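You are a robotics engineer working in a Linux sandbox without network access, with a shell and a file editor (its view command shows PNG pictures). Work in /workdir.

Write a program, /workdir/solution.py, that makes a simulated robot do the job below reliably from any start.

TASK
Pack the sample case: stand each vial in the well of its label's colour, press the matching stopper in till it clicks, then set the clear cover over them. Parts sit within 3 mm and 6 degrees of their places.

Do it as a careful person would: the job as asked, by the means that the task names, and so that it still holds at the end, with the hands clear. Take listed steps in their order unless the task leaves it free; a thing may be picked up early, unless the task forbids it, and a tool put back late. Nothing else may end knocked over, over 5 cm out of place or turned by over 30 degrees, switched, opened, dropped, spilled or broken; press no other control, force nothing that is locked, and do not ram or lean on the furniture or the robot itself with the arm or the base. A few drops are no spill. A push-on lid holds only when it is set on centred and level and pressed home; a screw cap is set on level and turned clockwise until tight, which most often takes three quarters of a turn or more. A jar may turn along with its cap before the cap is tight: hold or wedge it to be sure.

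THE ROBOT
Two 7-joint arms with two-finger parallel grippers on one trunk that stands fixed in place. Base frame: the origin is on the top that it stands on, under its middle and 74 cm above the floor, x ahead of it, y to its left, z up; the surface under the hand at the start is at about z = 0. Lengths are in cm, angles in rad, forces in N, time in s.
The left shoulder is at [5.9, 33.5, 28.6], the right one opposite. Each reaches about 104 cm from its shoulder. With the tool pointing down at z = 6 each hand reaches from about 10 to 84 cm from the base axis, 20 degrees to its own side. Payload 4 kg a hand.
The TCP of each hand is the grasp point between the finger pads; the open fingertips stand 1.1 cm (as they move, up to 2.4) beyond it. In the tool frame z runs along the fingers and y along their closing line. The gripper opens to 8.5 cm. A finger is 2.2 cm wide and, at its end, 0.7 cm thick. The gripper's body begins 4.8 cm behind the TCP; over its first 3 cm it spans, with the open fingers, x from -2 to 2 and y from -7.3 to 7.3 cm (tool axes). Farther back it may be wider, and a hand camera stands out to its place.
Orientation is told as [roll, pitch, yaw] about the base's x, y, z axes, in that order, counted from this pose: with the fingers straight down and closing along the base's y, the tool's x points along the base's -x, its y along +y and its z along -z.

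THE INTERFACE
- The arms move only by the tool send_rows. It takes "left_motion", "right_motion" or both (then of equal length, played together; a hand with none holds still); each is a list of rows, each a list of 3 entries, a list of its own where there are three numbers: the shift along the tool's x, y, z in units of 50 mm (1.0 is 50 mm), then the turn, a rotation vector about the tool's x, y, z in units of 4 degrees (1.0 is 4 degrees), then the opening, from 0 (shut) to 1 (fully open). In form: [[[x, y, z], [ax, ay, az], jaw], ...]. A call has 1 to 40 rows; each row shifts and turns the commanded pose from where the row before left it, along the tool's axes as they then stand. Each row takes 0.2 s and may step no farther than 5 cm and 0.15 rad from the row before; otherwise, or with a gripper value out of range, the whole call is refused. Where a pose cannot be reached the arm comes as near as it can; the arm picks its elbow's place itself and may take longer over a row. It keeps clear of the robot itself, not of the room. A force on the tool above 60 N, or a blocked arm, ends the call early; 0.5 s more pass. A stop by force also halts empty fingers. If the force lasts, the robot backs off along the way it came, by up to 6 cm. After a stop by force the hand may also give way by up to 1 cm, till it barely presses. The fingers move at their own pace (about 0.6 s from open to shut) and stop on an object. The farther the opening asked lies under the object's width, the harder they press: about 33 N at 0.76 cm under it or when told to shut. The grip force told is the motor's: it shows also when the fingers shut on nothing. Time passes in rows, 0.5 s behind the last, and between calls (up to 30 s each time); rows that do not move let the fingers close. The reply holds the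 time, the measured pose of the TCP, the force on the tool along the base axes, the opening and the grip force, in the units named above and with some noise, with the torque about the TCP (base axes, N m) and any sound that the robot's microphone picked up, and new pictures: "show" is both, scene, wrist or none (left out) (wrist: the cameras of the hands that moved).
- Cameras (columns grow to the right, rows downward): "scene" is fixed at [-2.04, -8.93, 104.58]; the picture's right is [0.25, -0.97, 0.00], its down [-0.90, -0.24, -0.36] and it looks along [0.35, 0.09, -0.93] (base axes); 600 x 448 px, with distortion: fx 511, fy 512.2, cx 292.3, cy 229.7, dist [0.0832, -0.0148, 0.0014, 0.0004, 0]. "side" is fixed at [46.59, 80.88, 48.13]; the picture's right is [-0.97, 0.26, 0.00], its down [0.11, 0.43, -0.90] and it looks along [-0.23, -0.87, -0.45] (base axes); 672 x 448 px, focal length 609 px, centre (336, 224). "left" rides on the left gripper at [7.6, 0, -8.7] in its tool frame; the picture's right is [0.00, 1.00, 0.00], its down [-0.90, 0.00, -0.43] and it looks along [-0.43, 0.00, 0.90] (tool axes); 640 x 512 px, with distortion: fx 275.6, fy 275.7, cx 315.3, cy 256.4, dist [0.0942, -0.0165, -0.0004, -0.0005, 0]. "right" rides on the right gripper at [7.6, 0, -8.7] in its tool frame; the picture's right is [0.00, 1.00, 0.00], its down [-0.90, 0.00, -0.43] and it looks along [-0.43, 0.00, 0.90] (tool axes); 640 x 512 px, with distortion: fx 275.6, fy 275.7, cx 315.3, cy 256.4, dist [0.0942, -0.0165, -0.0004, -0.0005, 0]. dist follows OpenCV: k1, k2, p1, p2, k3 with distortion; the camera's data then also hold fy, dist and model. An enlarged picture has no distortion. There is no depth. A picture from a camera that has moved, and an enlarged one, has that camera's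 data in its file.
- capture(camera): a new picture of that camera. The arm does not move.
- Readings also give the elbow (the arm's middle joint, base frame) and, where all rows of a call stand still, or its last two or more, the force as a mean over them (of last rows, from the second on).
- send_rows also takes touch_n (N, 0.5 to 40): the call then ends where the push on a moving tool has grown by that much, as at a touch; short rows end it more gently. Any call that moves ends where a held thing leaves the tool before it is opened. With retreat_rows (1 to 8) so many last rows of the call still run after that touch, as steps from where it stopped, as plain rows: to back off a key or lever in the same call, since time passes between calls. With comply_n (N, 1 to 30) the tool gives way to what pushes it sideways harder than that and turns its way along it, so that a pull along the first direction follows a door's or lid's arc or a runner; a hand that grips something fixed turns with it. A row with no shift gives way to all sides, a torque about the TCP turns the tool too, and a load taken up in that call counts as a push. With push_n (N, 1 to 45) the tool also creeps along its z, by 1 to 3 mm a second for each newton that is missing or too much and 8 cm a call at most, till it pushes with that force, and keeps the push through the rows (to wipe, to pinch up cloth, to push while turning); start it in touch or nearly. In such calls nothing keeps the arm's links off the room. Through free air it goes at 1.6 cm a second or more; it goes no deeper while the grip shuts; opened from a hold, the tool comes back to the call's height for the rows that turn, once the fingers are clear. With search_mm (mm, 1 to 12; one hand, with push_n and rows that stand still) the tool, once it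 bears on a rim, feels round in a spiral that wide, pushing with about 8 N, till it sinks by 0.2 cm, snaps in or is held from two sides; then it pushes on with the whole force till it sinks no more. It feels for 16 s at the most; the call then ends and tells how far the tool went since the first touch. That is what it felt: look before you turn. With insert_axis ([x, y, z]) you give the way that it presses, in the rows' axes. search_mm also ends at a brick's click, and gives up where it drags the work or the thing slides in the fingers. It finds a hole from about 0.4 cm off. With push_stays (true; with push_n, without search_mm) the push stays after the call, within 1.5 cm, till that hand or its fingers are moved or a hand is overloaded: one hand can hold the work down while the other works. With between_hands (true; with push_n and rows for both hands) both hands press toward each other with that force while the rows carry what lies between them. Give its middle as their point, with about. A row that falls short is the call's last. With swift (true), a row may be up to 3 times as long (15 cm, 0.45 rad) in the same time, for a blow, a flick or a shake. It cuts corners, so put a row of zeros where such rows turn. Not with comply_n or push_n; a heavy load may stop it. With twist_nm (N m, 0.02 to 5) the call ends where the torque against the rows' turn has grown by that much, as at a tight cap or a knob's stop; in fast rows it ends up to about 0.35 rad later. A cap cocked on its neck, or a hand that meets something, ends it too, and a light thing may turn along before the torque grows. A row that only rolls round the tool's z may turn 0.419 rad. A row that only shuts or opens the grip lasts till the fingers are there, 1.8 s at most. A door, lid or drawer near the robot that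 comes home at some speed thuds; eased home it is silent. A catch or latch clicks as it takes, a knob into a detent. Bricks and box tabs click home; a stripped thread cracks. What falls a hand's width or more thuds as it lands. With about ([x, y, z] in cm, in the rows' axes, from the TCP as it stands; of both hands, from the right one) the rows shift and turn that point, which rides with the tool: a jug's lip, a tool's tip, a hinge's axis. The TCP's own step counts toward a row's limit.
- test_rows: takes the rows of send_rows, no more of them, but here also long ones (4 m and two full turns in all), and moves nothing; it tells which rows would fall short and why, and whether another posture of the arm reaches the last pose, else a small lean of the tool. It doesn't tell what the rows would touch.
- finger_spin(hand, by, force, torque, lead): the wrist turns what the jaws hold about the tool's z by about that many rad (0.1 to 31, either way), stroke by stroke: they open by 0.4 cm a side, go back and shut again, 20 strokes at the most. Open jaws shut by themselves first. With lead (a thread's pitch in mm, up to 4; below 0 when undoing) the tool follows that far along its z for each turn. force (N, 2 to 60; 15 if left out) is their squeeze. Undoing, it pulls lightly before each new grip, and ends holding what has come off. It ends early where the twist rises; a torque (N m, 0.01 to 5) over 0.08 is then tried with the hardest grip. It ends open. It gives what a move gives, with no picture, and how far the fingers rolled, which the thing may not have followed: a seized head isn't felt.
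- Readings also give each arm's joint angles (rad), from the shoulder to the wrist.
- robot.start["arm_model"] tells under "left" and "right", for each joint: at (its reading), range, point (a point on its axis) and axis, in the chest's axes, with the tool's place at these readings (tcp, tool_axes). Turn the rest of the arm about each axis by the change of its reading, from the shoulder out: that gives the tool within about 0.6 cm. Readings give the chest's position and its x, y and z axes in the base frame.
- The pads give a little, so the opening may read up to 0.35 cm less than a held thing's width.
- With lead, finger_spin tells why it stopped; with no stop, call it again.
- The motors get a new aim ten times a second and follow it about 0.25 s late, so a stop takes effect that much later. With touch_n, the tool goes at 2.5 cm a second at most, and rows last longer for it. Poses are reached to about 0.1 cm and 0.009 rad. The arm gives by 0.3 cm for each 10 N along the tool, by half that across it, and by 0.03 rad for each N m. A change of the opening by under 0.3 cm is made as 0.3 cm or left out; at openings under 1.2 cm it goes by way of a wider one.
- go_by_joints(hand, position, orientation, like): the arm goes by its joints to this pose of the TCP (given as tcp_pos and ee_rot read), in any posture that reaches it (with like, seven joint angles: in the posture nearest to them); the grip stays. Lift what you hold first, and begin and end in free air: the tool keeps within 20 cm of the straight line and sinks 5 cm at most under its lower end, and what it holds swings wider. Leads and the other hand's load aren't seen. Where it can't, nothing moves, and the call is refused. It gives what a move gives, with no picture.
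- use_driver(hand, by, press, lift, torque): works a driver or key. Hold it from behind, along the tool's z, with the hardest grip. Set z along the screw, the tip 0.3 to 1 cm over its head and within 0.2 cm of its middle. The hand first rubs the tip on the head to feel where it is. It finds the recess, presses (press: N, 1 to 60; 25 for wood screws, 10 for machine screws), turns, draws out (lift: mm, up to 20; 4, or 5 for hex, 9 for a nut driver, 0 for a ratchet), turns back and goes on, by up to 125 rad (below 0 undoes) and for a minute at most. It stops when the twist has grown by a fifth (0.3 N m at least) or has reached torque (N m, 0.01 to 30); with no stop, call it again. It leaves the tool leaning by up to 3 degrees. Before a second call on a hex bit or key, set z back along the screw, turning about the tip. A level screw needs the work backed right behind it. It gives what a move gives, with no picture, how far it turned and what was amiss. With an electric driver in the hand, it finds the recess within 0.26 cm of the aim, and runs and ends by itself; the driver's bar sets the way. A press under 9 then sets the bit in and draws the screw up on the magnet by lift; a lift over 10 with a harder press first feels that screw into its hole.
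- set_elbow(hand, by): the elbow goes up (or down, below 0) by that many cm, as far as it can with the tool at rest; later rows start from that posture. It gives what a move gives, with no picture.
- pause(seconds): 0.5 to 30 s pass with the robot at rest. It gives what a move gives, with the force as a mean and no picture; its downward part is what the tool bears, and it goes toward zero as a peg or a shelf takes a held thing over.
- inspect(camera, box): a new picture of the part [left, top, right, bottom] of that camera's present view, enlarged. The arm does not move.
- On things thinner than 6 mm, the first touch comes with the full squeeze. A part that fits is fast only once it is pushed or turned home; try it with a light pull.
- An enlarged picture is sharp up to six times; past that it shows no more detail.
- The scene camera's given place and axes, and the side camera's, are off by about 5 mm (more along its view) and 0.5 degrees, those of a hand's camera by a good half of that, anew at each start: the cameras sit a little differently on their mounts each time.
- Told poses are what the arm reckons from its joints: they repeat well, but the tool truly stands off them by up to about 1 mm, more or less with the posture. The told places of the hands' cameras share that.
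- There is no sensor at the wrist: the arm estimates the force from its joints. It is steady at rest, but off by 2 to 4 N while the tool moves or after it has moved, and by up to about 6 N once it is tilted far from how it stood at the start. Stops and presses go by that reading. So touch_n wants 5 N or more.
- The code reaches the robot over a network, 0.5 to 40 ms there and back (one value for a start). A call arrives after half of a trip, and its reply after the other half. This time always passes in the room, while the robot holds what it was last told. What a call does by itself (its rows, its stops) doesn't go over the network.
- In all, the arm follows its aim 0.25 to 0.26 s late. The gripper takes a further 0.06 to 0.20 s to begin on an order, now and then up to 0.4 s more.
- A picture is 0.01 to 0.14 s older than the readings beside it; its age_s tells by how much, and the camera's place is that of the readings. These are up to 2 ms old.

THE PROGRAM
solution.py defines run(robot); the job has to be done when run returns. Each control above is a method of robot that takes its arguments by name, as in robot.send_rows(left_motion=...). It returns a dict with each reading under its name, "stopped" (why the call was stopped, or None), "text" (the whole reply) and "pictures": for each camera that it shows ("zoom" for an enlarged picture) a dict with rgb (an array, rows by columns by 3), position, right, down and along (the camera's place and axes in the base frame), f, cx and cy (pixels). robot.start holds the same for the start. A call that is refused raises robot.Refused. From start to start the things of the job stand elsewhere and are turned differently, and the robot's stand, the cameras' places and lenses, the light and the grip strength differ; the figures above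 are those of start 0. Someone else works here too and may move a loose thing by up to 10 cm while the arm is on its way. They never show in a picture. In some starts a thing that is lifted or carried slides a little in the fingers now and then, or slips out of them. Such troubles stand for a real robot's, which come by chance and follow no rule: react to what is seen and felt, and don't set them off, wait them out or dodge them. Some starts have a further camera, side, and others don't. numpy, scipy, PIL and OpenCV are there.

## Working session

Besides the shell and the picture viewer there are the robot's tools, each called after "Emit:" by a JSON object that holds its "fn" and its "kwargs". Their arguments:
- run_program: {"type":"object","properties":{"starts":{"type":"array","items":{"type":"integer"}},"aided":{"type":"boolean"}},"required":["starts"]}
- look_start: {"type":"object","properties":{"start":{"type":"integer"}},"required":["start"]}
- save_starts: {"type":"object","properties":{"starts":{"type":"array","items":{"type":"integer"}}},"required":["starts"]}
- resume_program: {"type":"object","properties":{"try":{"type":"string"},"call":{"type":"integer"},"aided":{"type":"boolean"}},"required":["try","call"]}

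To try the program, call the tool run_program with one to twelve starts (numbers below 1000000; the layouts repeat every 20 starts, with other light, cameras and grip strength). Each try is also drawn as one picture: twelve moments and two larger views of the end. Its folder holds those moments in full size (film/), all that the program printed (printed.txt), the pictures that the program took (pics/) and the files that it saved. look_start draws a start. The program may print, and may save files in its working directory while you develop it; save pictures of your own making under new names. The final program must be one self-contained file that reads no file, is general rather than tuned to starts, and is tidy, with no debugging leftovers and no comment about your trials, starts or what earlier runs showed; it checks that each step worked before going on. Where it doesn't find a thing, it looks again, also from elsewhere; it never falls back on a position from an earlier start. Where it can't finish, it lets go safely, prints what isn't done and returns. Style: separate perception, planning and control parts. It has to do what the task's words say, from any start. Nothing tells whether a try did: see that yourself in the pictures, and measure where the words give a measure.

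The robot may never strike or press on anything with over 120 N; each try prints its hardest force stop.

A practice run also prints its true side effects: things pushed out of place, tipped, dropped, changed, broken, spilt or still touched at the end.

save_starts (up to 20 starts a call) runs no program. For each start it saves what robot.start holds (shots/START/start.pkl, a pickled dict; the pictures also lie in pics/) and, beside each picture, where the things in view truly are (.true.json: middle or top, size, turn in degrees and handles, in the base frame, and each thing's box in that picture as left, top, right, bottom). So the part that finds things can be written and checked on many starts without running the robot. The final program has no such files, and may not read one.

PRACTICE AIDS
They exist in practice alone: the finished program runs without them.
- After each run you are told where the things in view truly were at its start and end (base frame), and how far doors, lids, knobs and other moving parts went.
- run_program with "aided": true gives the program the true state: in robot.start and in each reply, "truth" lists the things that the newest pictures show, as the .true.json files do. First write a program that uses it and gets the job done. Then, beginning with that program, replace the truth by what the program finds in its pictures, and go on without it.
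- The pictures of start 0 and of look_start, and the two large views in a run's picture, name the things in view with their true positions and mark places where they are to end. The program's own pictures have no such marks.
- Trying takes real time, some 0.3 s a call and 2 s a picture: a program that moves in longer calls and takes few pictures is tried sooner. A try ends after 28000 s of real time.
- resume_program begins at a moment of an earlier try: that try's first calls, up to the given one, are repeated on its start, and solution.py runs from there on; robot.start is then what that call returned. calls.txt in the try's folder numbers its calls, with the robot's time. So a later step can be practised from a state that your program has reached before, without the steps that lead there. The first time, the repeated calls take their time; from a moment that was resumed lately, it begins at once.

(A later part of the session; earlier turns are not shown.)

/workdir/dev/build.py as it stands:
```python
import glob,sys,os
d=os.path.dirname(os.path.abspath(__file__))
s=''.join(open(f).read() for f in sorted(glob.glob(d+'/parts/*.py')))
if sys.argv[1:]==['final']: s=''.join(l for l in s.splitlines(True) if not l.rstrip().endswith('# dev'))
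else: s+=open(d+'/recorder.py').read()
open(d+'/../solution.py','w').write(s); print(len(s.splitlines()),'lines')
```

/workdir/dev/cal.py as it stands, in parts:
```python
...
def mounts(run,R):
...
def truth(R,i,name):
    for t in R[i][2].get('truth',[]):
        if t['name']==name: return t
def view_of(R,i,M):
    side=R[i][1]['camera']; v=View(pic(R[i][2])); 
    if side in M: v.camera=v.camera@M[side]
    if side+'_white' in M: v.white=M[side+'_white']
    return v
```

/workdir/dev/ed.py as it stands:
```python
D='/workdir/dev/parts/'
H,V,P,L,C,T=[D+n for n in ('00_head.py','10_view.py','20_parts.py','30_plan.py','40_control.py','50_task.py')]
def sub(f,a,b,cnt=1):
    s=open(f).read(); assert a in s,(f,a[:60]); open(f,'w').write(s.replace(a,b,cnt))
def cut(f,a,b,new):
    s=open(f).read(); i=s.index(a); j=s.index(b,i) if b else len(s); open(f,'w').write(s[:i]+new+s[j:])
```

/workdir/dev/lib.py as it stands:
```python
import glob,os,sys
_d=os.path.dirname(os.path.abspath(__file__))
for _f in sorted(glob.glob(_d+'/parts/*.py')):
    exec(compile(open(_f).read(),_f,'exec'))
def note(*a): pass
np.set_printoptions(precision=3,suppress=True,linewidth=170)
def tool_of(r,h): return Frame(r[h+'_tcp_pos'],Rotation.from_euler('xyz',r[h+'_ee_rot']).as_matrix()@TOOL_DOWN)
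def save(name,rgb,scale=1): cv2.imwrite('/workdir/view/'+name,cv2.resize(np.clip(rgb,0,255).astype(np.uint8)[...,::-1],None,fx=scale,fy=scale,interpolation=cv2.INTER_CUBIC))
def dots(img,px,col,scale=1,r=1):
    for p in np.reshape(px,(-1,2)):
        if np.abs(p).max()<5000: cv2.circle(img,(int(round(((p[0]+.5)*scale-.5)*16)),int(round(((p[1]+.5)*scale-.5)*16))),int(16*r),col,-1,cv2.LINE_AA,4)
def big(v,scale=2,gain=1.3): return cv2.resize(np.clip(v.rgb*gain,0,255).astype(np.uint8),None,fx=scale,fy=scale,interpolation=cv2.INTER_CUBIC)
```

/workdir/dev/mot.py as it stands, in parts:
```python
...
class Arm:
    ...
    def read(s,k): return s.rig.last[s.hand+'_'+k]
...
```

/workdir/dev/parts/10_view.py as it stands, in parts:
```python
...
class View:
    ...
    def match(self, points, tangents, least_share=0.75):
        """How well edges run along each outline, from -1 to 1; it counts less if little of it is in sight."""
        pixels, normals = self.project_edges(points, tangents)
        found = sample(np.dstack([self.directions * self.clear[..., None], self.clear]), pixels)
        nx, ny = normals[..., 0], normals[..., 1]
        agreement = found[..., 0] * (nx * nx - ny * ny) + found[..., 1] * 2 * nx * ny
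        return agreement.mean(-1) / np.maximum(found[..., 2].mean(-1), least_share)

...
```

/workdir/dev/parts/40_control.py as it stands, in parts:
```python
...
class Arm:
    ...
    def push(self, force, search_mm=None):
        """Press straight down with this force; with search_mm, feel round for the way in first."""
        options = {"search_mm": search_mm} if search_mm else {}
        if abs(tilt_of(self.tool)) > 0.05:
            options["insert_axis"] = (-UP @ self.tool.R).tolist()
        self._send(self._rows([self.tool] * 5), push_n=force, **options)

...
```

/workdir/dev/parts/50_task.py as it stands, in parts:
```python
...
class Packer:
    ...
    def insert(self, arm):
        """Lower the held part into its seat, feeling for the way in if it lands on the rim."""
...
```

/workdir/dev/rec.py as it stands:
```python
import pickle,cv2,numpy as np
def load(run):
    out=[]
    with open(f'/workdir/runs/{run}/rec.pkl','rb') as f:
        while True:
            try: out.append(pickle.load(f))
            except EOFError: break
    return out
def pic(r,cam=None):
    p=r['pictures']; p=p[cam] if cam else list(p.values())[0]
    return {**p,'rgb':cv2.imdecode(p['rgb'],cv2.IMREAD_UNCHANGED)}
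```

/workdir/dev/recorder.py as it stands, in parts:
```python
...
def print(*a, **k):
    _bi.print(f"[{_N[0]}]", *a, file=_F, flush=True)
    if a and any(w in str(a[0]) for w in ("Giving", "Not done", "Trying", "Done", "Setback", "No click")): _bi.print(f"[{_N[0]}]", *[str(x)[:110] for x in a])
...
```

Emit:
{"fn": "run_program", "kwargs": {"starts": [15,9,2,12,3,4], "aided": true}}

```text
start 15: the program ran to its end; ended at 635 s after 417 calls; force stops 0; side effects: none; picture: runs/008_start15/film.png
truly, at the start (base frame, cm): sample case middle [22.8, 6.5, 1.6], turned 149.0 degrees; black vial middle [34.5, 23.7, 3.2], turned 100.0 degrees; yellow vial middle [29.2, 22.5, 3.2], turned 51.0 degrees; green vial middle [39.9, 44.1, 3.2], turned 164.0 degrees; red vial middle [25.2, 34.3, 3.2], turned -32.0 degrees; purple vial middle [33.7, 40.5, 3.2], turned 105.0 degrees; orange vial middle [39.0, 33.0, 3.2], turned 54.0 degrees; white vial middle [39.3, 22.8, 3.2], turned 129.0 degrees; blue vial middle [30.3, 30.3, 3.2], turned 78.0 degrees; case cover middle [32.5, -22.5, 5.0], turned -90.0 degrees; black stopper middle [2.8, -11.0, 1.0], turned -49.0 degrees; yellow stopper middle [22.7, -30.9, 1.4], turned -90.0 degrees; green stopper middle [41.6, -15.6, 1.0], turned -10.0 degrees; red stopper middle [22.7, -19.7, 1.4], turned -90.0 degrees; purple stopper middle [13.9, -25.9, 1.4], turned 155.0 degrees; orange stopper middle [5.7, -24.3, 1.0], turned -36.0 degrees
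truly, at the end (base frame, cm): sample case middle [22.8, 6.5, 1.6], turned 149.0 degrees; black vial middle [27.5, 0.9, 4.0], turned -30.0 degrees; yellow vial middle [23.6, 3.3, 4.0], turned 22.0 degrees; green vial middle [19.6, 5.8, 4.0], turned -175.0 degrees; red vial middle [15.7, 8.0, 4.0], turned -2.0 degrees; purple vial middle [29.9, 4.9, 4.0], turned -25.0 degrees; orange vial middle [25.9, 7.4, 4.0], turned -66.0 degrees; white vial middle [22.0, 9.6, 4.0], turned 37.0 degrees; blue vial middle [18.1, 12.1, 4.0], turned 29.0 degrees; case cover middle [22.8, 6.6, 5.8], turned -31.0 degrees; black stopper middle [27.5, 0.9, 6.9], turned -156.0 degrees; yellow stopper middle [23.6, 3.3, 6.9], turned -101.0 degrees; green stopper middle [19.6, 5.8, 6.9], turned 20.0 degrees; red stopper middle [15.7, 8.0, 6.9], turned 89.0 degrees; purple stopper middle [29.9, 4.9, 6.9], turned -16.0 degrees; orange stopper middle [25.9, 7.4, 6.9], turned 35.0 degrees
[261] Setback: the black stopper is not where it was.
[417] Done: the case is packed and covered.
real 782 calls 417

start 9: the program ran to its end; ended at 739 s after 464 calls; force stops 0; side effects: none; picture: runs/008_start9/film.png
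truly, at the start (base frame, cm): sample case middle [32.3, -17.0, 1.6], turned 179.0 degrees; black vial middle [44.6, 7.4, 3.2], turned 68.0 degrees; yellow vial middle [37.9, 17.0, 3.2], turned -113.0 degrees; green vial middle [31.7, 3.2, 3.2], turned 179.0 degrees; red vial middle [29.8, 11.0, 3.2], turned -152.0 degrees; purple vial middle [27.3, -1.4, 3.2], turned 33.0 degrees; orange vial middle [45.5, 15.4, 3.2], turned 7.0 degrees; white vial middle [45.7, 20.0, 3.2], turned -9.0 degrees; blue vial middle [35.9, 12.6, 3.2], turned -2.0 degrees; case cover middle [40.9, -48.2, 5.0], turned -89.0 degrees; black stopper middle [6.9, -54.4, 1.0], turned -61.0 degrees; yellow stopper middle [32.3, -57.0, 1.4], turned -73.0 degrees; green stopper middle [30.3, -36.6, 1.4], turned -177.0 degrees; red stopper middle [31.1, -45.5, 1.4], turned -89.0 degrees; purple stopper middle [23.6, -57.7, 1.4], turned 69.0 degrees; orange stopper middle [3.2, -43.3, 1.0], turned -23.0 degrees
truly, at the end (base frame, cm): sample case middle [32.3, -17.0, 1.6], turned 179.0 degrees; black vial middle [39.2, -19.4, 4.0], turned -91.0 degrees; yellow vial middle [34.6, -19.3, 4.0], turned -172.0 degrees; green vial middle [30.0, -19.2, 4.0], turned 169.0 degrees; red vial middle [25.4, -19.1, 4.0], turned -41.0 degrees; purple vial middle [39.2, -14.8, 4.0], turned -126.0 degrees; orange vial middle [34.7, -14.7, 4.0], turned -83.0 degrees; white vial middle [30.0, -14.7, 4.0], turned 22.0 degrees; blue vial middle [25.5, -14.5, 4.0], turned 38.0 degrees; case cover middle [40.9, -48.2, 5.0], turned -89.0 degrees; black stopper middle [39.2, -19.4, 6.9], turned -151.0 degrees; yellow stopper middle [34.6, -19.3, 6.9], turned -23.0 degrees; green stopper middle [30.0, -19.2,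 6.9], turned -87.0 degrees; red stopper middle [25.4, -19.1, 6.9], turned -49.0 degrees; purple stopper middle [23.6, -57.7, 1.4], turned 69.0 degrees; orange stopper middle [34.7, -14.7, 6.9], turned 58.0 degrees
[464] Not done: purple stopper, clear cover.
real 854 calls 464

start 2: the program ran to its end; ended at 568 s after 416 calls; force stops 0; side effects: none; picture: runs/008_start2/film.png
truly, at the start (base frame, cm): sample case middle [31.2, -4.1, 1.6], turned -61.0 degrees; black vial middle [45.0, 25.7, 3.2], turned -126.0 degrees; yellow vial middle [39.0, 25.2, 3.2], turned -27.0 degrees; green vial middle [37.2, 13.6, 3.2], turned -68.0 degrees; red vial middle [33.7, 32.1, 3.2], turned -100.0 degrees; purple vial middle [37.8, 18.8, 3.2], turned -41.0 degrees; orange vial middle [48.6, 21.2, 3.2], turned 102.0 degrees; white vial middle [47.7, 31.0, 3.2], turned 39.0 degrees; blue vial middle [32.8, 14.9, 3.2], turned -96.0 degrees; case cover middle [42.5, -32.5, 5.0], turned -90.0 degrees; black stopper middle [28.7, -37.2, 1.4], turned 77.0 degrees; yellow stopper middle [34.9, -43.8, 1.4], turned 178.0 degrees; green stopper middle [33.5, -21.0, 1.4], turned 11.0 degrees; red stopper middle [32.7, -29.7, 1.4], turned -90.0 degrees; purple stopper middle [17.3, -23.5, 1.0], turned 26.0 degrees; orange stopper middle [9.2, -40.7, 1.0], turned -111.0 degrees
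truly, at the end (base frame, cm): sample case middle [31.2, -4.1, 1.6], turned -61.0 degrees; black vial middle [30.0, 3.1, 4.0], turned 84.0 degrees; yellow vial middle [32.2, -0.9, 4.0], turned -66.0 degrees; green vial middle [34.3, -5.0, 4.0], turned -88.0 degrees; red vial middle [36.6, -9.0, 4.0], turned -50.0 degrees; purple vial middle [25.9, 0.8, 4.0], turned -111.0 degrees; orange vial middle [28.1, -3.1, 4.0], turned 62.0 degrees; white vial middle [30.3, -7.3, 4.0], turned 70.0 degrees; blue vial middle [32.6, -11.2, 4.0], turned -46.0 degrees; case cover middle [42.5, -32.5, 5.0], turned -90.0 degrees; black stopper middle [30.0, 3.1, 6.9], turned -33.0 degrees; yellow stopper middle [32.2, -0.9, 6.9], turned -111.0 degrees; green stopper middle [34.3, -5.0, 6.9], turned 31.0 degrees; red stopper middle [36.6, -9.0, 6.9], turned 29.0 degrees; purple stopper middle [25.9, 0.8, 6.9], turned 36.0 degrees; orange stopper middle [8.3, -39.1, 1.0], turned -90.0 degrees
[311] Setback: the fingers missed the orange stopper.
[312] Trying again: the right arm was stopped on its way.
[324] Setback: the orange stopper is not where it was.
[333] Setback: no hand gets to the orange stopper.
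[340] Setback: the orange stopper is not where it was.
[349] Setback: no hand gets to the orange stopper.
[356] Setback: the orange stopper is not where it was.
[368] Setback: the orange stopper is not where it was.
[380] Setback: the orange stopper is not where it was.
[394] Setback: the fingers missed the orange stopper.
[410] Setback: no hand gets to the orange stopper.
[412] Setback: no hand gets to the orange stopper.
[414] Setback: no hand gets to the orange stopper.
[416] Not done: orange stopper, clear cover.
real 720 calls 416

start 12: the program ran to its end; ended at 583 s after 392 calls; force stops 0; side effects: none; picture: runs/008_start12/film.png
truly, at the start (base frame, cm): sample case middle [27.7, -9.8, 1.6], turned 40.0 degrees; black vial middle [35.0, 25.4, 3.2], turned -62.0 degrees; yellow vial middle [41.4, 7.6, 3.2], turned -90.0 degrees; green vial middle [42.0, 17.1, 3.2], turned -92.0 degrees; red vial middle [39.9, 26.7, 3.2], turned 27.0 degrees; purple vial middle [27.6, 12.4, 3.2], turned 140.0 degrees; orange vial middle [36.3, 18.6, 3.2], turned -165.0 degrees; white vial middle [30.1, 17.4, 3.2], turned -1.0 degrees; blue vial middle [38.8, 12.0, 3.2], turned 175.0 degrees; case cover middle [44.2, -41.5, 5.0], turned -100.0 degrees; black stopper middle [14.5, -34.3, 1.0], turned -112.0 degrees; yellow stopper middle [33.1, -48.0, 1.4], turned -100.0 degrees; green stopper middle [40.5, -25.8, 1.0], turned 125.0 degrees; red stopper middle [35.1, -37.0, 1.4], turned -100.0 degrees; purple stopper middle [7.0, -43.4, 1.0], turned 60.0 degrees; orange stopper middle [15.4, -48.8, 1.0], turned 133.0 degrees
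truly, at the end (base frame, cm): sample case middle [27.7, -9.8, 1.6], turned 40.0 degrees; black vial middle [21.0, -12.6, 4.0], turned -103.0 degrees; yellow vial middle [24.5, -9.4, 4.0], turned -19.0 degrees; green vial middle [28.0, -6.5, 4.0], turned -123.0 degrees; red vial middle [31.5, -3.5, 4.0], turned -113.0 degrees; purple vial middle [24.0, -16.0, 4.0], turned -60.0 degrees; orange vial middle [27.4, -12.9, 4.0], turned 154.0 degrees; white vial middle [31.0, -10.0, 4.0], turned -30.0 degrees; blue vial middle [34.5, -7.0, 4.0], turned 115.0 degrees; case cover middle [27.8, -9.7, 5.8], turned 41.0 degrees; black stopper middle [21.0, -12.6, 6.9], turned -102.0 degrees; yellow stopper middle [24.5, -9.4, 6.9], turned -62.0 degrees; green stopper middle [28.0, -6.5, 6.9], turned 165.0 degrees; red stopper middle [31.5, -3.5, 6.9], turned -171.0 degrees; purple stopper middle [24.0, -16.0, 6.9], turned 100.0 degrees; orange stopper middle [27.4, -12.9, 6.9], turned -38.0 degrees
[244] Setback: the yellow stopper is not where it was.
[392] Done: the case is packed and covered.
real 731 calls 392

start 3: the program ran to its end; ended at 526 s after 360 calls; force stops 0; side effects: none; picture: runs/008_start3/film.png
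truly, at the start (base frame, cm): sample case middle [27.4, -4.4, 1.6], turned 53.0 degrees; black vial middle [38.9, 35.0, 3.2], turned -54.0 degrees; yellow vial middle [51.3, 25.8, 3.2], turned 167.0 degrees; green vial middle [38.6, 15.8, 3.2], turned -85.0 degrees; red vial middle [47.9, 16.3, 3.2], turned -137.0 degrees; purple vial middle [33.3, 12.2, 3.2], turned -6.0 degrees; orange vial middle [43.6, 11.8, 3.2], turned 10.0 degrees; white vial middle [37.4, 25.9, 3.2], turned 7.0 degrees; blue vial middle [49.0, 32.4, 3.2], turned -70.0 degrees; case cover middle [44.1, -31.5, 5.0], turned -86.0 degrees; black stopper middle [26.8, -40.9, 1.4], turned 42.0 degrees; yellow stopper middle [36.0, -39.7, 1.4], turned 129.0 degrees; green stopper middle [33.7, -23.9, 1.4], turned -86.0 degrees; red stopper middle [34.1, -29.5, 1.4], turned -86.0 degrees; purple stopper middle [26.0, -27.3, 1.4], turned -62.0 degrees; orange stopper middle [12.1, -21.0, 1.0], turned 29.0 degrees
truly, at the end (base frame, cm): sample case middle [27.4, -4.4, 1.6], turned 53.0 degrees; black vial middle [21.4, -8.4, 4.0], turned 5.0 degrees; yellow vial middle [24.2, -4.8, 4.0], turned 116.0 degrees; green vial middle [27.0, -1.1, 4.0], turned -174.0 degrees; red vial middle [29.7, 2.6, 4.0], turned 102.0 degrees; purple vial middle [25.1, -11.2, 4.0], turned 144.0 degrees; orange vial middle [27.9, -7.6, 4.0], turned -20.0 degrees; white vial middle [30.6, -4.0, 4.0], turned -33.0 degrees; blue vial middle [33.4, -0.2, 4.0], turned 150.0 degrees; case cover middle [27.5, -4.3, 5.8], turned 53.0 degrees; black stopper middle [21.4, -8.4, 6.9], turned 12.0 degrees; yellow stopper middle [24.2, -4.8, 6.9], turned 169.0 degrees; green stopper middle [27.0, -1.1, 6.9], turned -86.0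 degrees; red stopper middle [29.7, 2.6, 6.9], turned -76.0 degrees; purple stopper middle [25.1, -11.2, 6.9], turned 28.0 degrees; orange stopper middle [27.9, -7.6, 6.9], turned 89.0 degrees
[360] Done: the case is packed and covered.
real 679 calls 360

start 4: the program ran to its end; ended at 527 s after 365 calls; force stops 0; side effects: none; picture: runs/008_start4/film.png
truly, at the start (base frame, cm): sample case middle [29.4, 2.4, 1.6], turned -170.0 degrees; black vial middle [46.2, 23.5, 3.2], turned 104.0 degrees; yellow vial middle [36.3, 41.8, 3.2], turned 174.0 degrees; green vial middle [38.2, 36.1, 3.2], turned -28.0 degrees; red vial middle [48.6, 28.4, 3.2], turned 68.0 degrees; purple vial middle [31.4, 26.0, 3.2], turned -14.0 degrees; orange vial middle [49.9, 34.2, 3.2], turned -161.0 degrees; white vial middle [42.6, 29.7, 3.2], turned 35.0 degrees; blue vial middle [37.8, 26.0, 3.2], turned 115.0 degrees; case cover middle [42.5, -22.5, 5.0], turned -90.0 degrees; black stopper middle [14.7, -30.9, 1.0], turned -61.0 degrees; yellow stopper middle [32.1, -31.9, 1.4], turned -80.0 degrees; green stopper middle [51.9, -13.8, 1.0], turned 1.0 degrees; red stopper middle [33.7, -12.2, 1.4], turned -154.0 degrees; purple stopper middle [14.9, -13.9, 1.0], turned 94.0 degrees; orange stopper middle [29.0, -15.8, 1.4], turned 38.0 degrees
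truly, at the end (base frame, cm): sample case middle [29.4, 2.4, 1.6], turned -170.0 degrees; black vial middle [36.6, 1.3, 4.0], turned -36.0 degrees; yellow vial middle [32.1, 0.6, 4.0], turned 74.0 degrees; green vial middle [27.5, -0.2, 4.0], turned 22.0 degrees; red vial middle [23.0, -0.9, 4.0], turned 8.0 degrees; purple vial middle [35.8, 6.0, 4.0], turned -95.0 degrees; orange vial middle [31.3, 5.1, 4.0], turned 28.0 degrees; white vial middle [26.8, 4.3, 4.0], turned 65.0 degrees; blue vial middle [22.2, 3.6, 4.0], turned 175.0 degrees; case cover middle [29.4, 2.5, 5.8], turned 10.0 degrees; black stopper middle [36.6, 1.3, 6.9], turned 179.0 degrees; yellow stopper middle [32.1, 0.6, 6.9], turned 40.0 degrees; green stopper middle [27.5, -0.2, 6.9], turned 41.0 degrees; red stopper middle [23.0, -0.9, 6.9], turned -125.0 degrees; purple stopper middle [35.8, 6.0, 6.9], turned -126.0 degrees; orange stopper middle [31.3, 5.1, 6.9], turned 59.0 degrees
[365] Done: the case is packed and covered.
real 696 calls 365
```

```bash
cd /workdir
cat > dev/stats.py <<'E'
import sys,glob,re,os
sys.path.insert(0,'/workdir/dev')
import numpy as np
num=lambda s:[float(x) for x in re.findall(r'-?\d+\.?\d*',s)]
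for d in sorted(glob.glob(f'/workdir/runs/{sys.argv[1]}*')):
    L=open(d+'/log.txt').read().splitlines(); cur=''; tou=[]; out=[]; push=[]; seated=[]; case=[]; loc=[]
    for l in L:
        m=re.match(r'\[(\d+)\] (.*)',l)
        if not m: out.append(l); continue
        n,s=m.groups(); w=s.split()
        if re.match(r'\w+ (vial|stopper|cover) \d',s): cur=' '.join(w[:2])
        elif w[0]=='touch':
            v=num(s); tou.append(v[2])
            if abs(v[2])>.3: out.append(f'[{n}] {cur} {s.strip()[:40]}')
        elif w[0]=='search': out.append(f'[{n}] {cur} {s.strip()[:40]}')
        elif w[0]=='push': push.append(int(w[1]))
        elif w[0]=='seated': v=num(s); seated.append(v[0] if v else 0)
        elif w[0]=='case': case.append(num(s)[-1])
        elif w[0]=='locate': loc.append(num(s)[3])
        elif w[0]=='grip':
            parts=re.findall(r'array\(\[(.*?)\]\), ([-\d.]+)\)',s)
            if len(parts)>1 or max(abs(np.array(num(parts[0][0]))*(1,1,1,4)))>.25: out.append(f'[{n}] {cur} grip '+' | '.join(re.sub(r'\s+','',a)+' '+b for a,b in parts))
        elif w[0]=='stopped:' and 'it sank' not in s: out.append(f'[{n}] {cur} {s.strip()[:150]}')
        elif w[0]=='heard:' and w[1]!='snap': out.append(f'[{n}] {cur} {s.strip()[:100]}')
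        elif w[0] in('Setback:','Trying','Giving','No','Not','REFUSED'): out.append(f'[{n}] {s[:150]}')
    print(os.path.basename(d),'pushes',{f:push.count(f) for f in sorted(set(push))},'min seated',min(seated+[1]),'case',min(case+[1]),'locate',min(loc+[1]),'elbow',sum('elbow' in l for l in L))
    for o in out[:int(sys.argv[2]) if sys.argv[2:] else 14]: print('    ',o)
E
python3 dev/stats.py 008; grep -A1 elbow runs/008_start15/log.txt | head -20
```

```text
008_start12 pushes {20: 8, 25: 4} min seated 0.61 case 0.65 locate 0.6 elbow 16
     [244] Setback: the yellow stopper is not where it was.
008_start15 pushes {20: 8, 25: 6} min seated 0.51 case 0.56 locate 0.57 elbow 23
     [204] red vial touch [-0.02 -0.06  1.87] [-0.6, -0.9, -
     [261] Setback: the black stopper is not where it was.
     [348] red stopper grip -0.06,-0.07,0.27,-0. 0.79
008_start2 pushes {20: 7, 25: 5} min seated 0.57 case 0.79 locate 0.42 elbow 7
     [311] Setback: the fingers missed the orange stopper.
     [312] orange stopper stopped: stopped in row 3 (right hand): the held thing left the tool; the commanded pose is now the measured one
     [312] Trying again: the right arm was stopped on its way.
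     [324] Setback: the orange stopper is not where it was.
     [333] orange stopper stopped: stopped in row 12 (right hand): the arm was blocked (arm near the robot's body); the commanded pose is now the measured one
     [333] Setback: no hand gets to the orange stopper.
     [340] Setback: the orange stopper is not where it was.
     [349] orange stopper stopped: stopped in row 12 (right hand): the arm was blocked (arm near the robot's body); the commanded pose is now the measured one
     [349] Setback: no hand gets to the orange stopper.
     [356] Setback: the orange stopper is not where it was.
     [368] Setback: the orange stopper is not where it was.
     [380] Setback: the orange stopper is not where it was.
     [394] Setback: the fingers missed the orange stopper.
     [410] orange stopper stopped: stopped in row 12 (right hand): the arm was blocked (arm near the robot's body); the commanded pose is now the measured one
008_start3 pushes {20: 8, 25: 1} min seated 0.66 case 0.68 locate 0.71 elbow 12
008_start4 pushes {20: 8, 25: 1} min seated 0.59 case 0.61 locate 0.58 elbow 10
008_start9 pushes {20: 7, 25: 6} min seated 0.62 case 0.86 locate 0.61 elbow 24
     [213] green stopper grip 0.03,0.07,-0.26,0.01 0.77
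     [464] Not done: purple stopper, clear cover.
[12]   elbow right [1.635, 0.456, 0.628, 1.831, -0.325, 0.956, -0.642] [5.41, -14.21, 66.21] [21.44  5.9  17.  ]
[13]      -> right [1.203, 0.412, 0.017, 1.813, -0.007, 0.915, -0.956] [12.61, -17.49, 67.09] [21.44  5.88 17.01]
--
[34]   elbow right [0.785, -0.176, 0.539, 2.328, 0.115, 0.97, 1.775] [1.43, -38.39, 70.1] [ 25.91 -29.9   21.35]
[35]      -> right [0.211, -0.136, 0.052, 2.314, 0.012, 0.963, 1.923] [0.61, -34.69, 70.3] [ 25.89 -29.9   21.35]
[41]   elbow right [0.38, 0.384, 0.56, 1.751, -0.225, 1.07, -1.325] [21.1, -27.6, 67.49] [ 48.04 -34.08  21.37]
[42]      -> right [-0.012, 0.356, 0.021, 1.737, -0.005, 1.044, -1.546] [20.69, -33.71, 68.0] [ 48.07 -34.1   21.37]
--
[45]   elbow right [0.665, 0.108, -0.593, 2.098, 0.077, 0.955, -1.147] [9.69, -30.9, 70.41] [16.04 -5.99 21.34]
[46]      -> right [1.204, 0.077, -0.01, 2.112, 0.005, 0.953, -1.063] [7.71, -30.2, 70.51] [16.04 -5.95 21.36]
[48]   elbow left [0.166, 0.187, 0.501, 1.759, -0.098, 1.218, -0.784] [14.08, 32.31, 69.9] [41.99 42.01 28.05]
[49]      -> left [-0.225, 0.183, 0.03, 1.745, -0.007, 1.215, -0.888] [13.29, 35.21, 69.99] [41.97 42.02 28.01]
[53]   elbow left [0.581, 0.234, -0.543, 2.14, 0.168, 0.806, -1.183] [14.21, 28.4, 69.61] [21.36  6.6  17.  ]
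[54]      -> left [1.025, 0.19, -0.017, 2.154, 0.005, 0.794, -1.0] [10.6, 26.5, 69.91] [21.35  6.61 16.94]
--
[72]   elbow left [0.136, 0.017, 0.735, 2.131, -0.04, 1.237, -0.101] [7.29, 33.51, 70.61] [23.67 43.2  23.52]
[73]      -> left [-0.546, 0.033, 0.033, 2.114, -0.033, 1.237, -0.127] [6.89, 34.18, 70.59] [23.69 43.23 23.51]
--
[90]   elbow left [0.539, 0.353, -0.63, 2.007, 0.267, 0.876, -0.445] [18.5, 26.31, 68.19] [23.63  3.22 16.93]
[91]      -> left [1.009, 0.283, -0.028, 2.025, 0.007, 0.846, -0.171] [12.7, 23.41, 68.99] [23.59  3.2  16.93]
```

```bash
cd /workdir && cat > dev/moves.py <<'E'
import sys,glob,os; sys.path.insert(0,'/workdir/dev')
from rec import *
# jumps of things that are not in a hand
for d in sorted(glob.glob(f'/workdir/runs/{sys.argv[1]}*')):
    R=load(os.path.basename(d)); last={}; rd=R[0][2]
    for i,(n,k,r) in enumerate(R):
        if not isinstance(r,dict): continue
        if 'left_tcp_pos' in r: rd=r
        for t in r.get('truth',[]):
            c=np.array(t['centre']); nm=t['name']
            held=any(np.linalg.norm(c-rd[h+'_tcp_pos'])<7.5 and 1.5<rd[h+'_opening']<3 for h in('left','right'))
            if nm in last:
                c0,i0,h0,t0=last[nm]
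                if (not held and not h0 and np.linalg.norm(c-c0)>.45) or (h0 and not held and np.linalg.norm(c-c0)>.8) or abs(t['tilt']-t0['tilt'])>6:
                    print(os.path.basename(d),f'{i0}->{i}',nm,c0,'->',c,'tilt',t0['tilt'],t['tilt'],'yaw',t0['yaw'],t['yaw'],'held',h0,held,'tcp',rd['left_tcp_pos'] if 'vial' in nm else rd['right_tcp_pos'])
            last[nm]=(c,i,held,t)
E
python3 dev/moves.py 008; grep -E "^\[(19[0-9]|20[0-9])\]" runs/008_start15/log.txt | cut -c1-170; grep -E "^\[(23[5-9]|24[0-9]|25[0-3])\]" runs/008_start12/log.txt | cut -c1-170
```

```text
008_start12 242->243 yellow stopper [ 33.1 -48.    1.4] -> [ 35.  -40.3   1.4] tilt 0 0 yaw -100.0 -103.0 held False False tcp [33.15, -48.26, 6.04]
008_start15 259->260 black stopper [  2.8 -11.    1. ] -> [-2.9 -9.9  1. ] tilt 0 0 yaw -49.0 -51.0 held False False tcp [41.89, -42.07, 28.0]
008_start2 310->311 orange stopper [  9.2 -40.7   1. ] -> [  8.8 -39.8   1. ] tilt 0 1 yaw -111.0 -100.0 held False False tcp [10.74, -42.25, 3.54]
008_start2 393->394 orange stopper [  8.8 -39.8   1. ] -> [  8.3 -39.1   1. ] tilt 0 0 yaw -100.0 -90.0 held False False tcp [10.42, -41.56, 3.48]
[191]   case [22.75  6.55  0.  ] -0.5447 0.8
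[191]   seated (0.51, array([-0.12,  0.32,  0.02]))
[191] red vial 290.1 1.51
[194]   locate [25.12 34.38  0.19] 0.9 1
[194]   colour [('red', 1.3), ('orange', 8.2)]
[196]   locate [25.18 34.38  0.33] 0.9 2
[196]   colour [('red', 0.4), ('orange', 11.2)]
[197]   grasp left [25.57 34.24  5.67] 2.79 -0.3 3.0
[199]   grip 2.36 [ 1.27  0.    5.18 -0.31 -2.79] (array([ 0.05, -0.03, -0.09,  0.  ]), 0.76)
[199]   colour [('red', 0.1), ('orange', 13.2)]
[203]   grip 2.36 [ 1.32 -0.03  5.09 -0.31 -2.79] (array([ 0.01, -0.01, -0.05, -0.  ]), 0.75)
[203]   case [22.75  6.54  0.  ] -0.5446 0.83
[204]   touch [-0.02 -0.06  1.87] [-0.6, -0.9, -0.9]
[209]   grip 2.36 [ 1.33 -0.04  5.03 -0.31 -2.79] (array([ 0.02, -0.  ,  0.03,  0.  ]), 0.73)
[209]   case [22.76  6.53  0.  ] -0.543 0.84
[237]   case [27.76 -9.83  0.  ] 0.7035 0.9
[237]   seated (0.81, array([ 0.09,  0.02, -0.04]))
[237] yellow stopper 347.0 0.17
[238]   elbow right [0.094, 0.515, -0.915, 1.901, 0.499, 0.969, 1.737] [26.2, -31.9, 65.51] [34.42 -7.03 16.99]
[239]      -> right [0.696, 0.349, -0.054, 1.92, 0.024, 0.873, 2.215] [17.41, -24.19, 68.09] [34.37 -7.02 17.  ]
[242]   locate [ 33.13 -48.2    0.4 ] 0.92 1
[242]   colour [('yellow', 0.0), ('orange', 22.9)]
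[244] Setback: the yellow stopper is not where it was.
[246]   elbow right [0.152, 0.243, 0.799, 2.155, -0.23, 0.829, 1.143] [16.5, -32.1, 69.29] [ 33.09 -48.22  17.03]
[247]      -> right [-0.501, 0.201, 0.01, 2.136, 0.007, 0.803, 0.859] [13.09, -37.5, 69.8] [ 33.06 -48.21  17.05]
[253] found stopper [ 35.14 -40.39   0.3 ] -0.0 [('yellow', 0.1), ('orange', 26.5)]
[253] green stopper 374.0 0.11
```

```bash
cd /workdir && grep -E "^\[(30[0-9]|3[1-3][0-9])\]" runs/008_start2/log.txt | cut -c1-170; grep found runs/008_start9/log.txt; python3 - <<'E'
import sys; sys.path.insert(0,'/workdir/dev')
from cal import *
R=load('008_start2'); M=mounts('008_start2',R); ims=[]
for i in range(300,325):
    if R[i][0]=='capture': ims.append(big(view_of(R,i,M),1)); print(i)
save('a.png',np.vstack([np.hstack(ims[:3]),np.hstack(ims[3:6])]))
E
```

```text
[301]   case [31.21 -4.04  0.  ] -1.0674 0.79
[301]   seated (0.79, array([ 0.05, -0.03,  0.03]))
[301] orange stopper 418.9 3.1
[303]   elbow right [0.281, 0.199, 0.637, 1.758, -0.12, 1.225, -0.757] [14.49, -31.21, 69.79] [ 42.08 -41.94  28.1 ]
[304]      -> right [-0.204, 0.183, 0.052, 1.742, -0.01, 1.216, -0.885] [13.38, -35.11, 69.89] [ 42.12 -41.99  28.07]
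[307]   locate [  9.33 -40.69   0.04] 0.8 1
[307]   colour [('orange', 0.0), ('red', 15.6)]
[309]   locate [  9.92 -41.36   0.02] 0.51 1
[309]   colour [('orange', 0.1), ('red', 13.2)]
[310]   grasp right [ 10.66 -42.24   3.47] 2.27 -0.6 1.44
[311] Setback: the fingers missed the orange stopper.
[312]    stopped: stopped in row 3 (right hand): the held thing left the tool; the commanded pose is now the measured one
[312] Trying again: the right arm was stopped on its way.
[319] found stopper [  8.82 -39.76   0.15] -0.0 [('orange', 0.0), ('red', 15.7)]
[319] orange stopper 443.8 3.04
[322]   locate [  8.97 -39.94   0.16] 0.75 1
[322]   colour [('orange', 0.0), ('red', 15.8)]
[324] Setback: the orange stopper is not where it was.
[331] found stopper [  8.78 -39.65  -0.06] -0.0 [('orange', 0.0), ('red', 15.1)]
[331] orange stopper 459.5 3.02
[333]    stopped: stopped in row 12 (right hand): the arm was blocked (arm near the robot's body); the commanded pose is now the measured one
[333] Setback: no hand gets to the orange stopper.
[333] orange stopper 463.3 6.0
[338]   locate [  8.86 -39.69  -0.01] 0.75 1
[338]   colour [('orange', 0.0), ('red', 15.1)]
[11] found stopper [ 19.94 -35.1    0.09] -0.0 [('white', 0.0), ('red', 30.0)]
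[11] found stopper [ 30.28 -36.7    0.25] -0.0 [('green', 0.1), ('black', 22.4)]
[16] found vial [27.47 -1.48  0.59] -0.0 [('purple', 0.2), ('black', 13.2)]
[16] found stopper [ 31.08 -45.47   0.24] -0.0 [('red', 0.0), ('orange', 15.7)]
[19] found cover [ 40.96 -48.24   0.23] 1.582 []
[19] found stopper [ 31.25 -50.8    0.49] -0.0 [('blue', 0.0), ('purple', 20.6)]
[39] found stopper [  3.35 -43.2    0.09] -0.0 [('orange', 0.3), ('red', 13.0)]
[42] found vial [29.86 11.02  0.48] -0.0 [('red', 0.3), ('orange', 12.3)]
[42] found vial [31.79  3.15  0.42] -0.0 [('green', 1.6), ('black', 13.5)]
[64] found vial [44.67  7.44  0.45] -0.0 [('black', 0.0), ('red', 30.0)]
[67] found vial [35.91 12.63  0.33] -0.0 [('blue', 0.0), ('purple', 22.5)]
[67] found vial [45.48 15.37  0.38] -0.0 [('orange', 0.1), ('red', 17.4)]
[67] found vial [37.89 16.97  0.33] -0.0 [('yellow', 0.1), ('orange', 22.4)]
[67] found vial [45.59 20.09  0.53] -0.0 [('white', 0.0), ('red', 30.0)]
[316] found stopper [  7.14 -54.25   0.08] -0.0 [('black', 0.0), ('red', 30.0)]
[364] found stopper [ 32.34 -56.95   0.53] -0.0 [('yellow', 0.0), ('orange', 23.8)]
301
307
309
316
319
322
324
```

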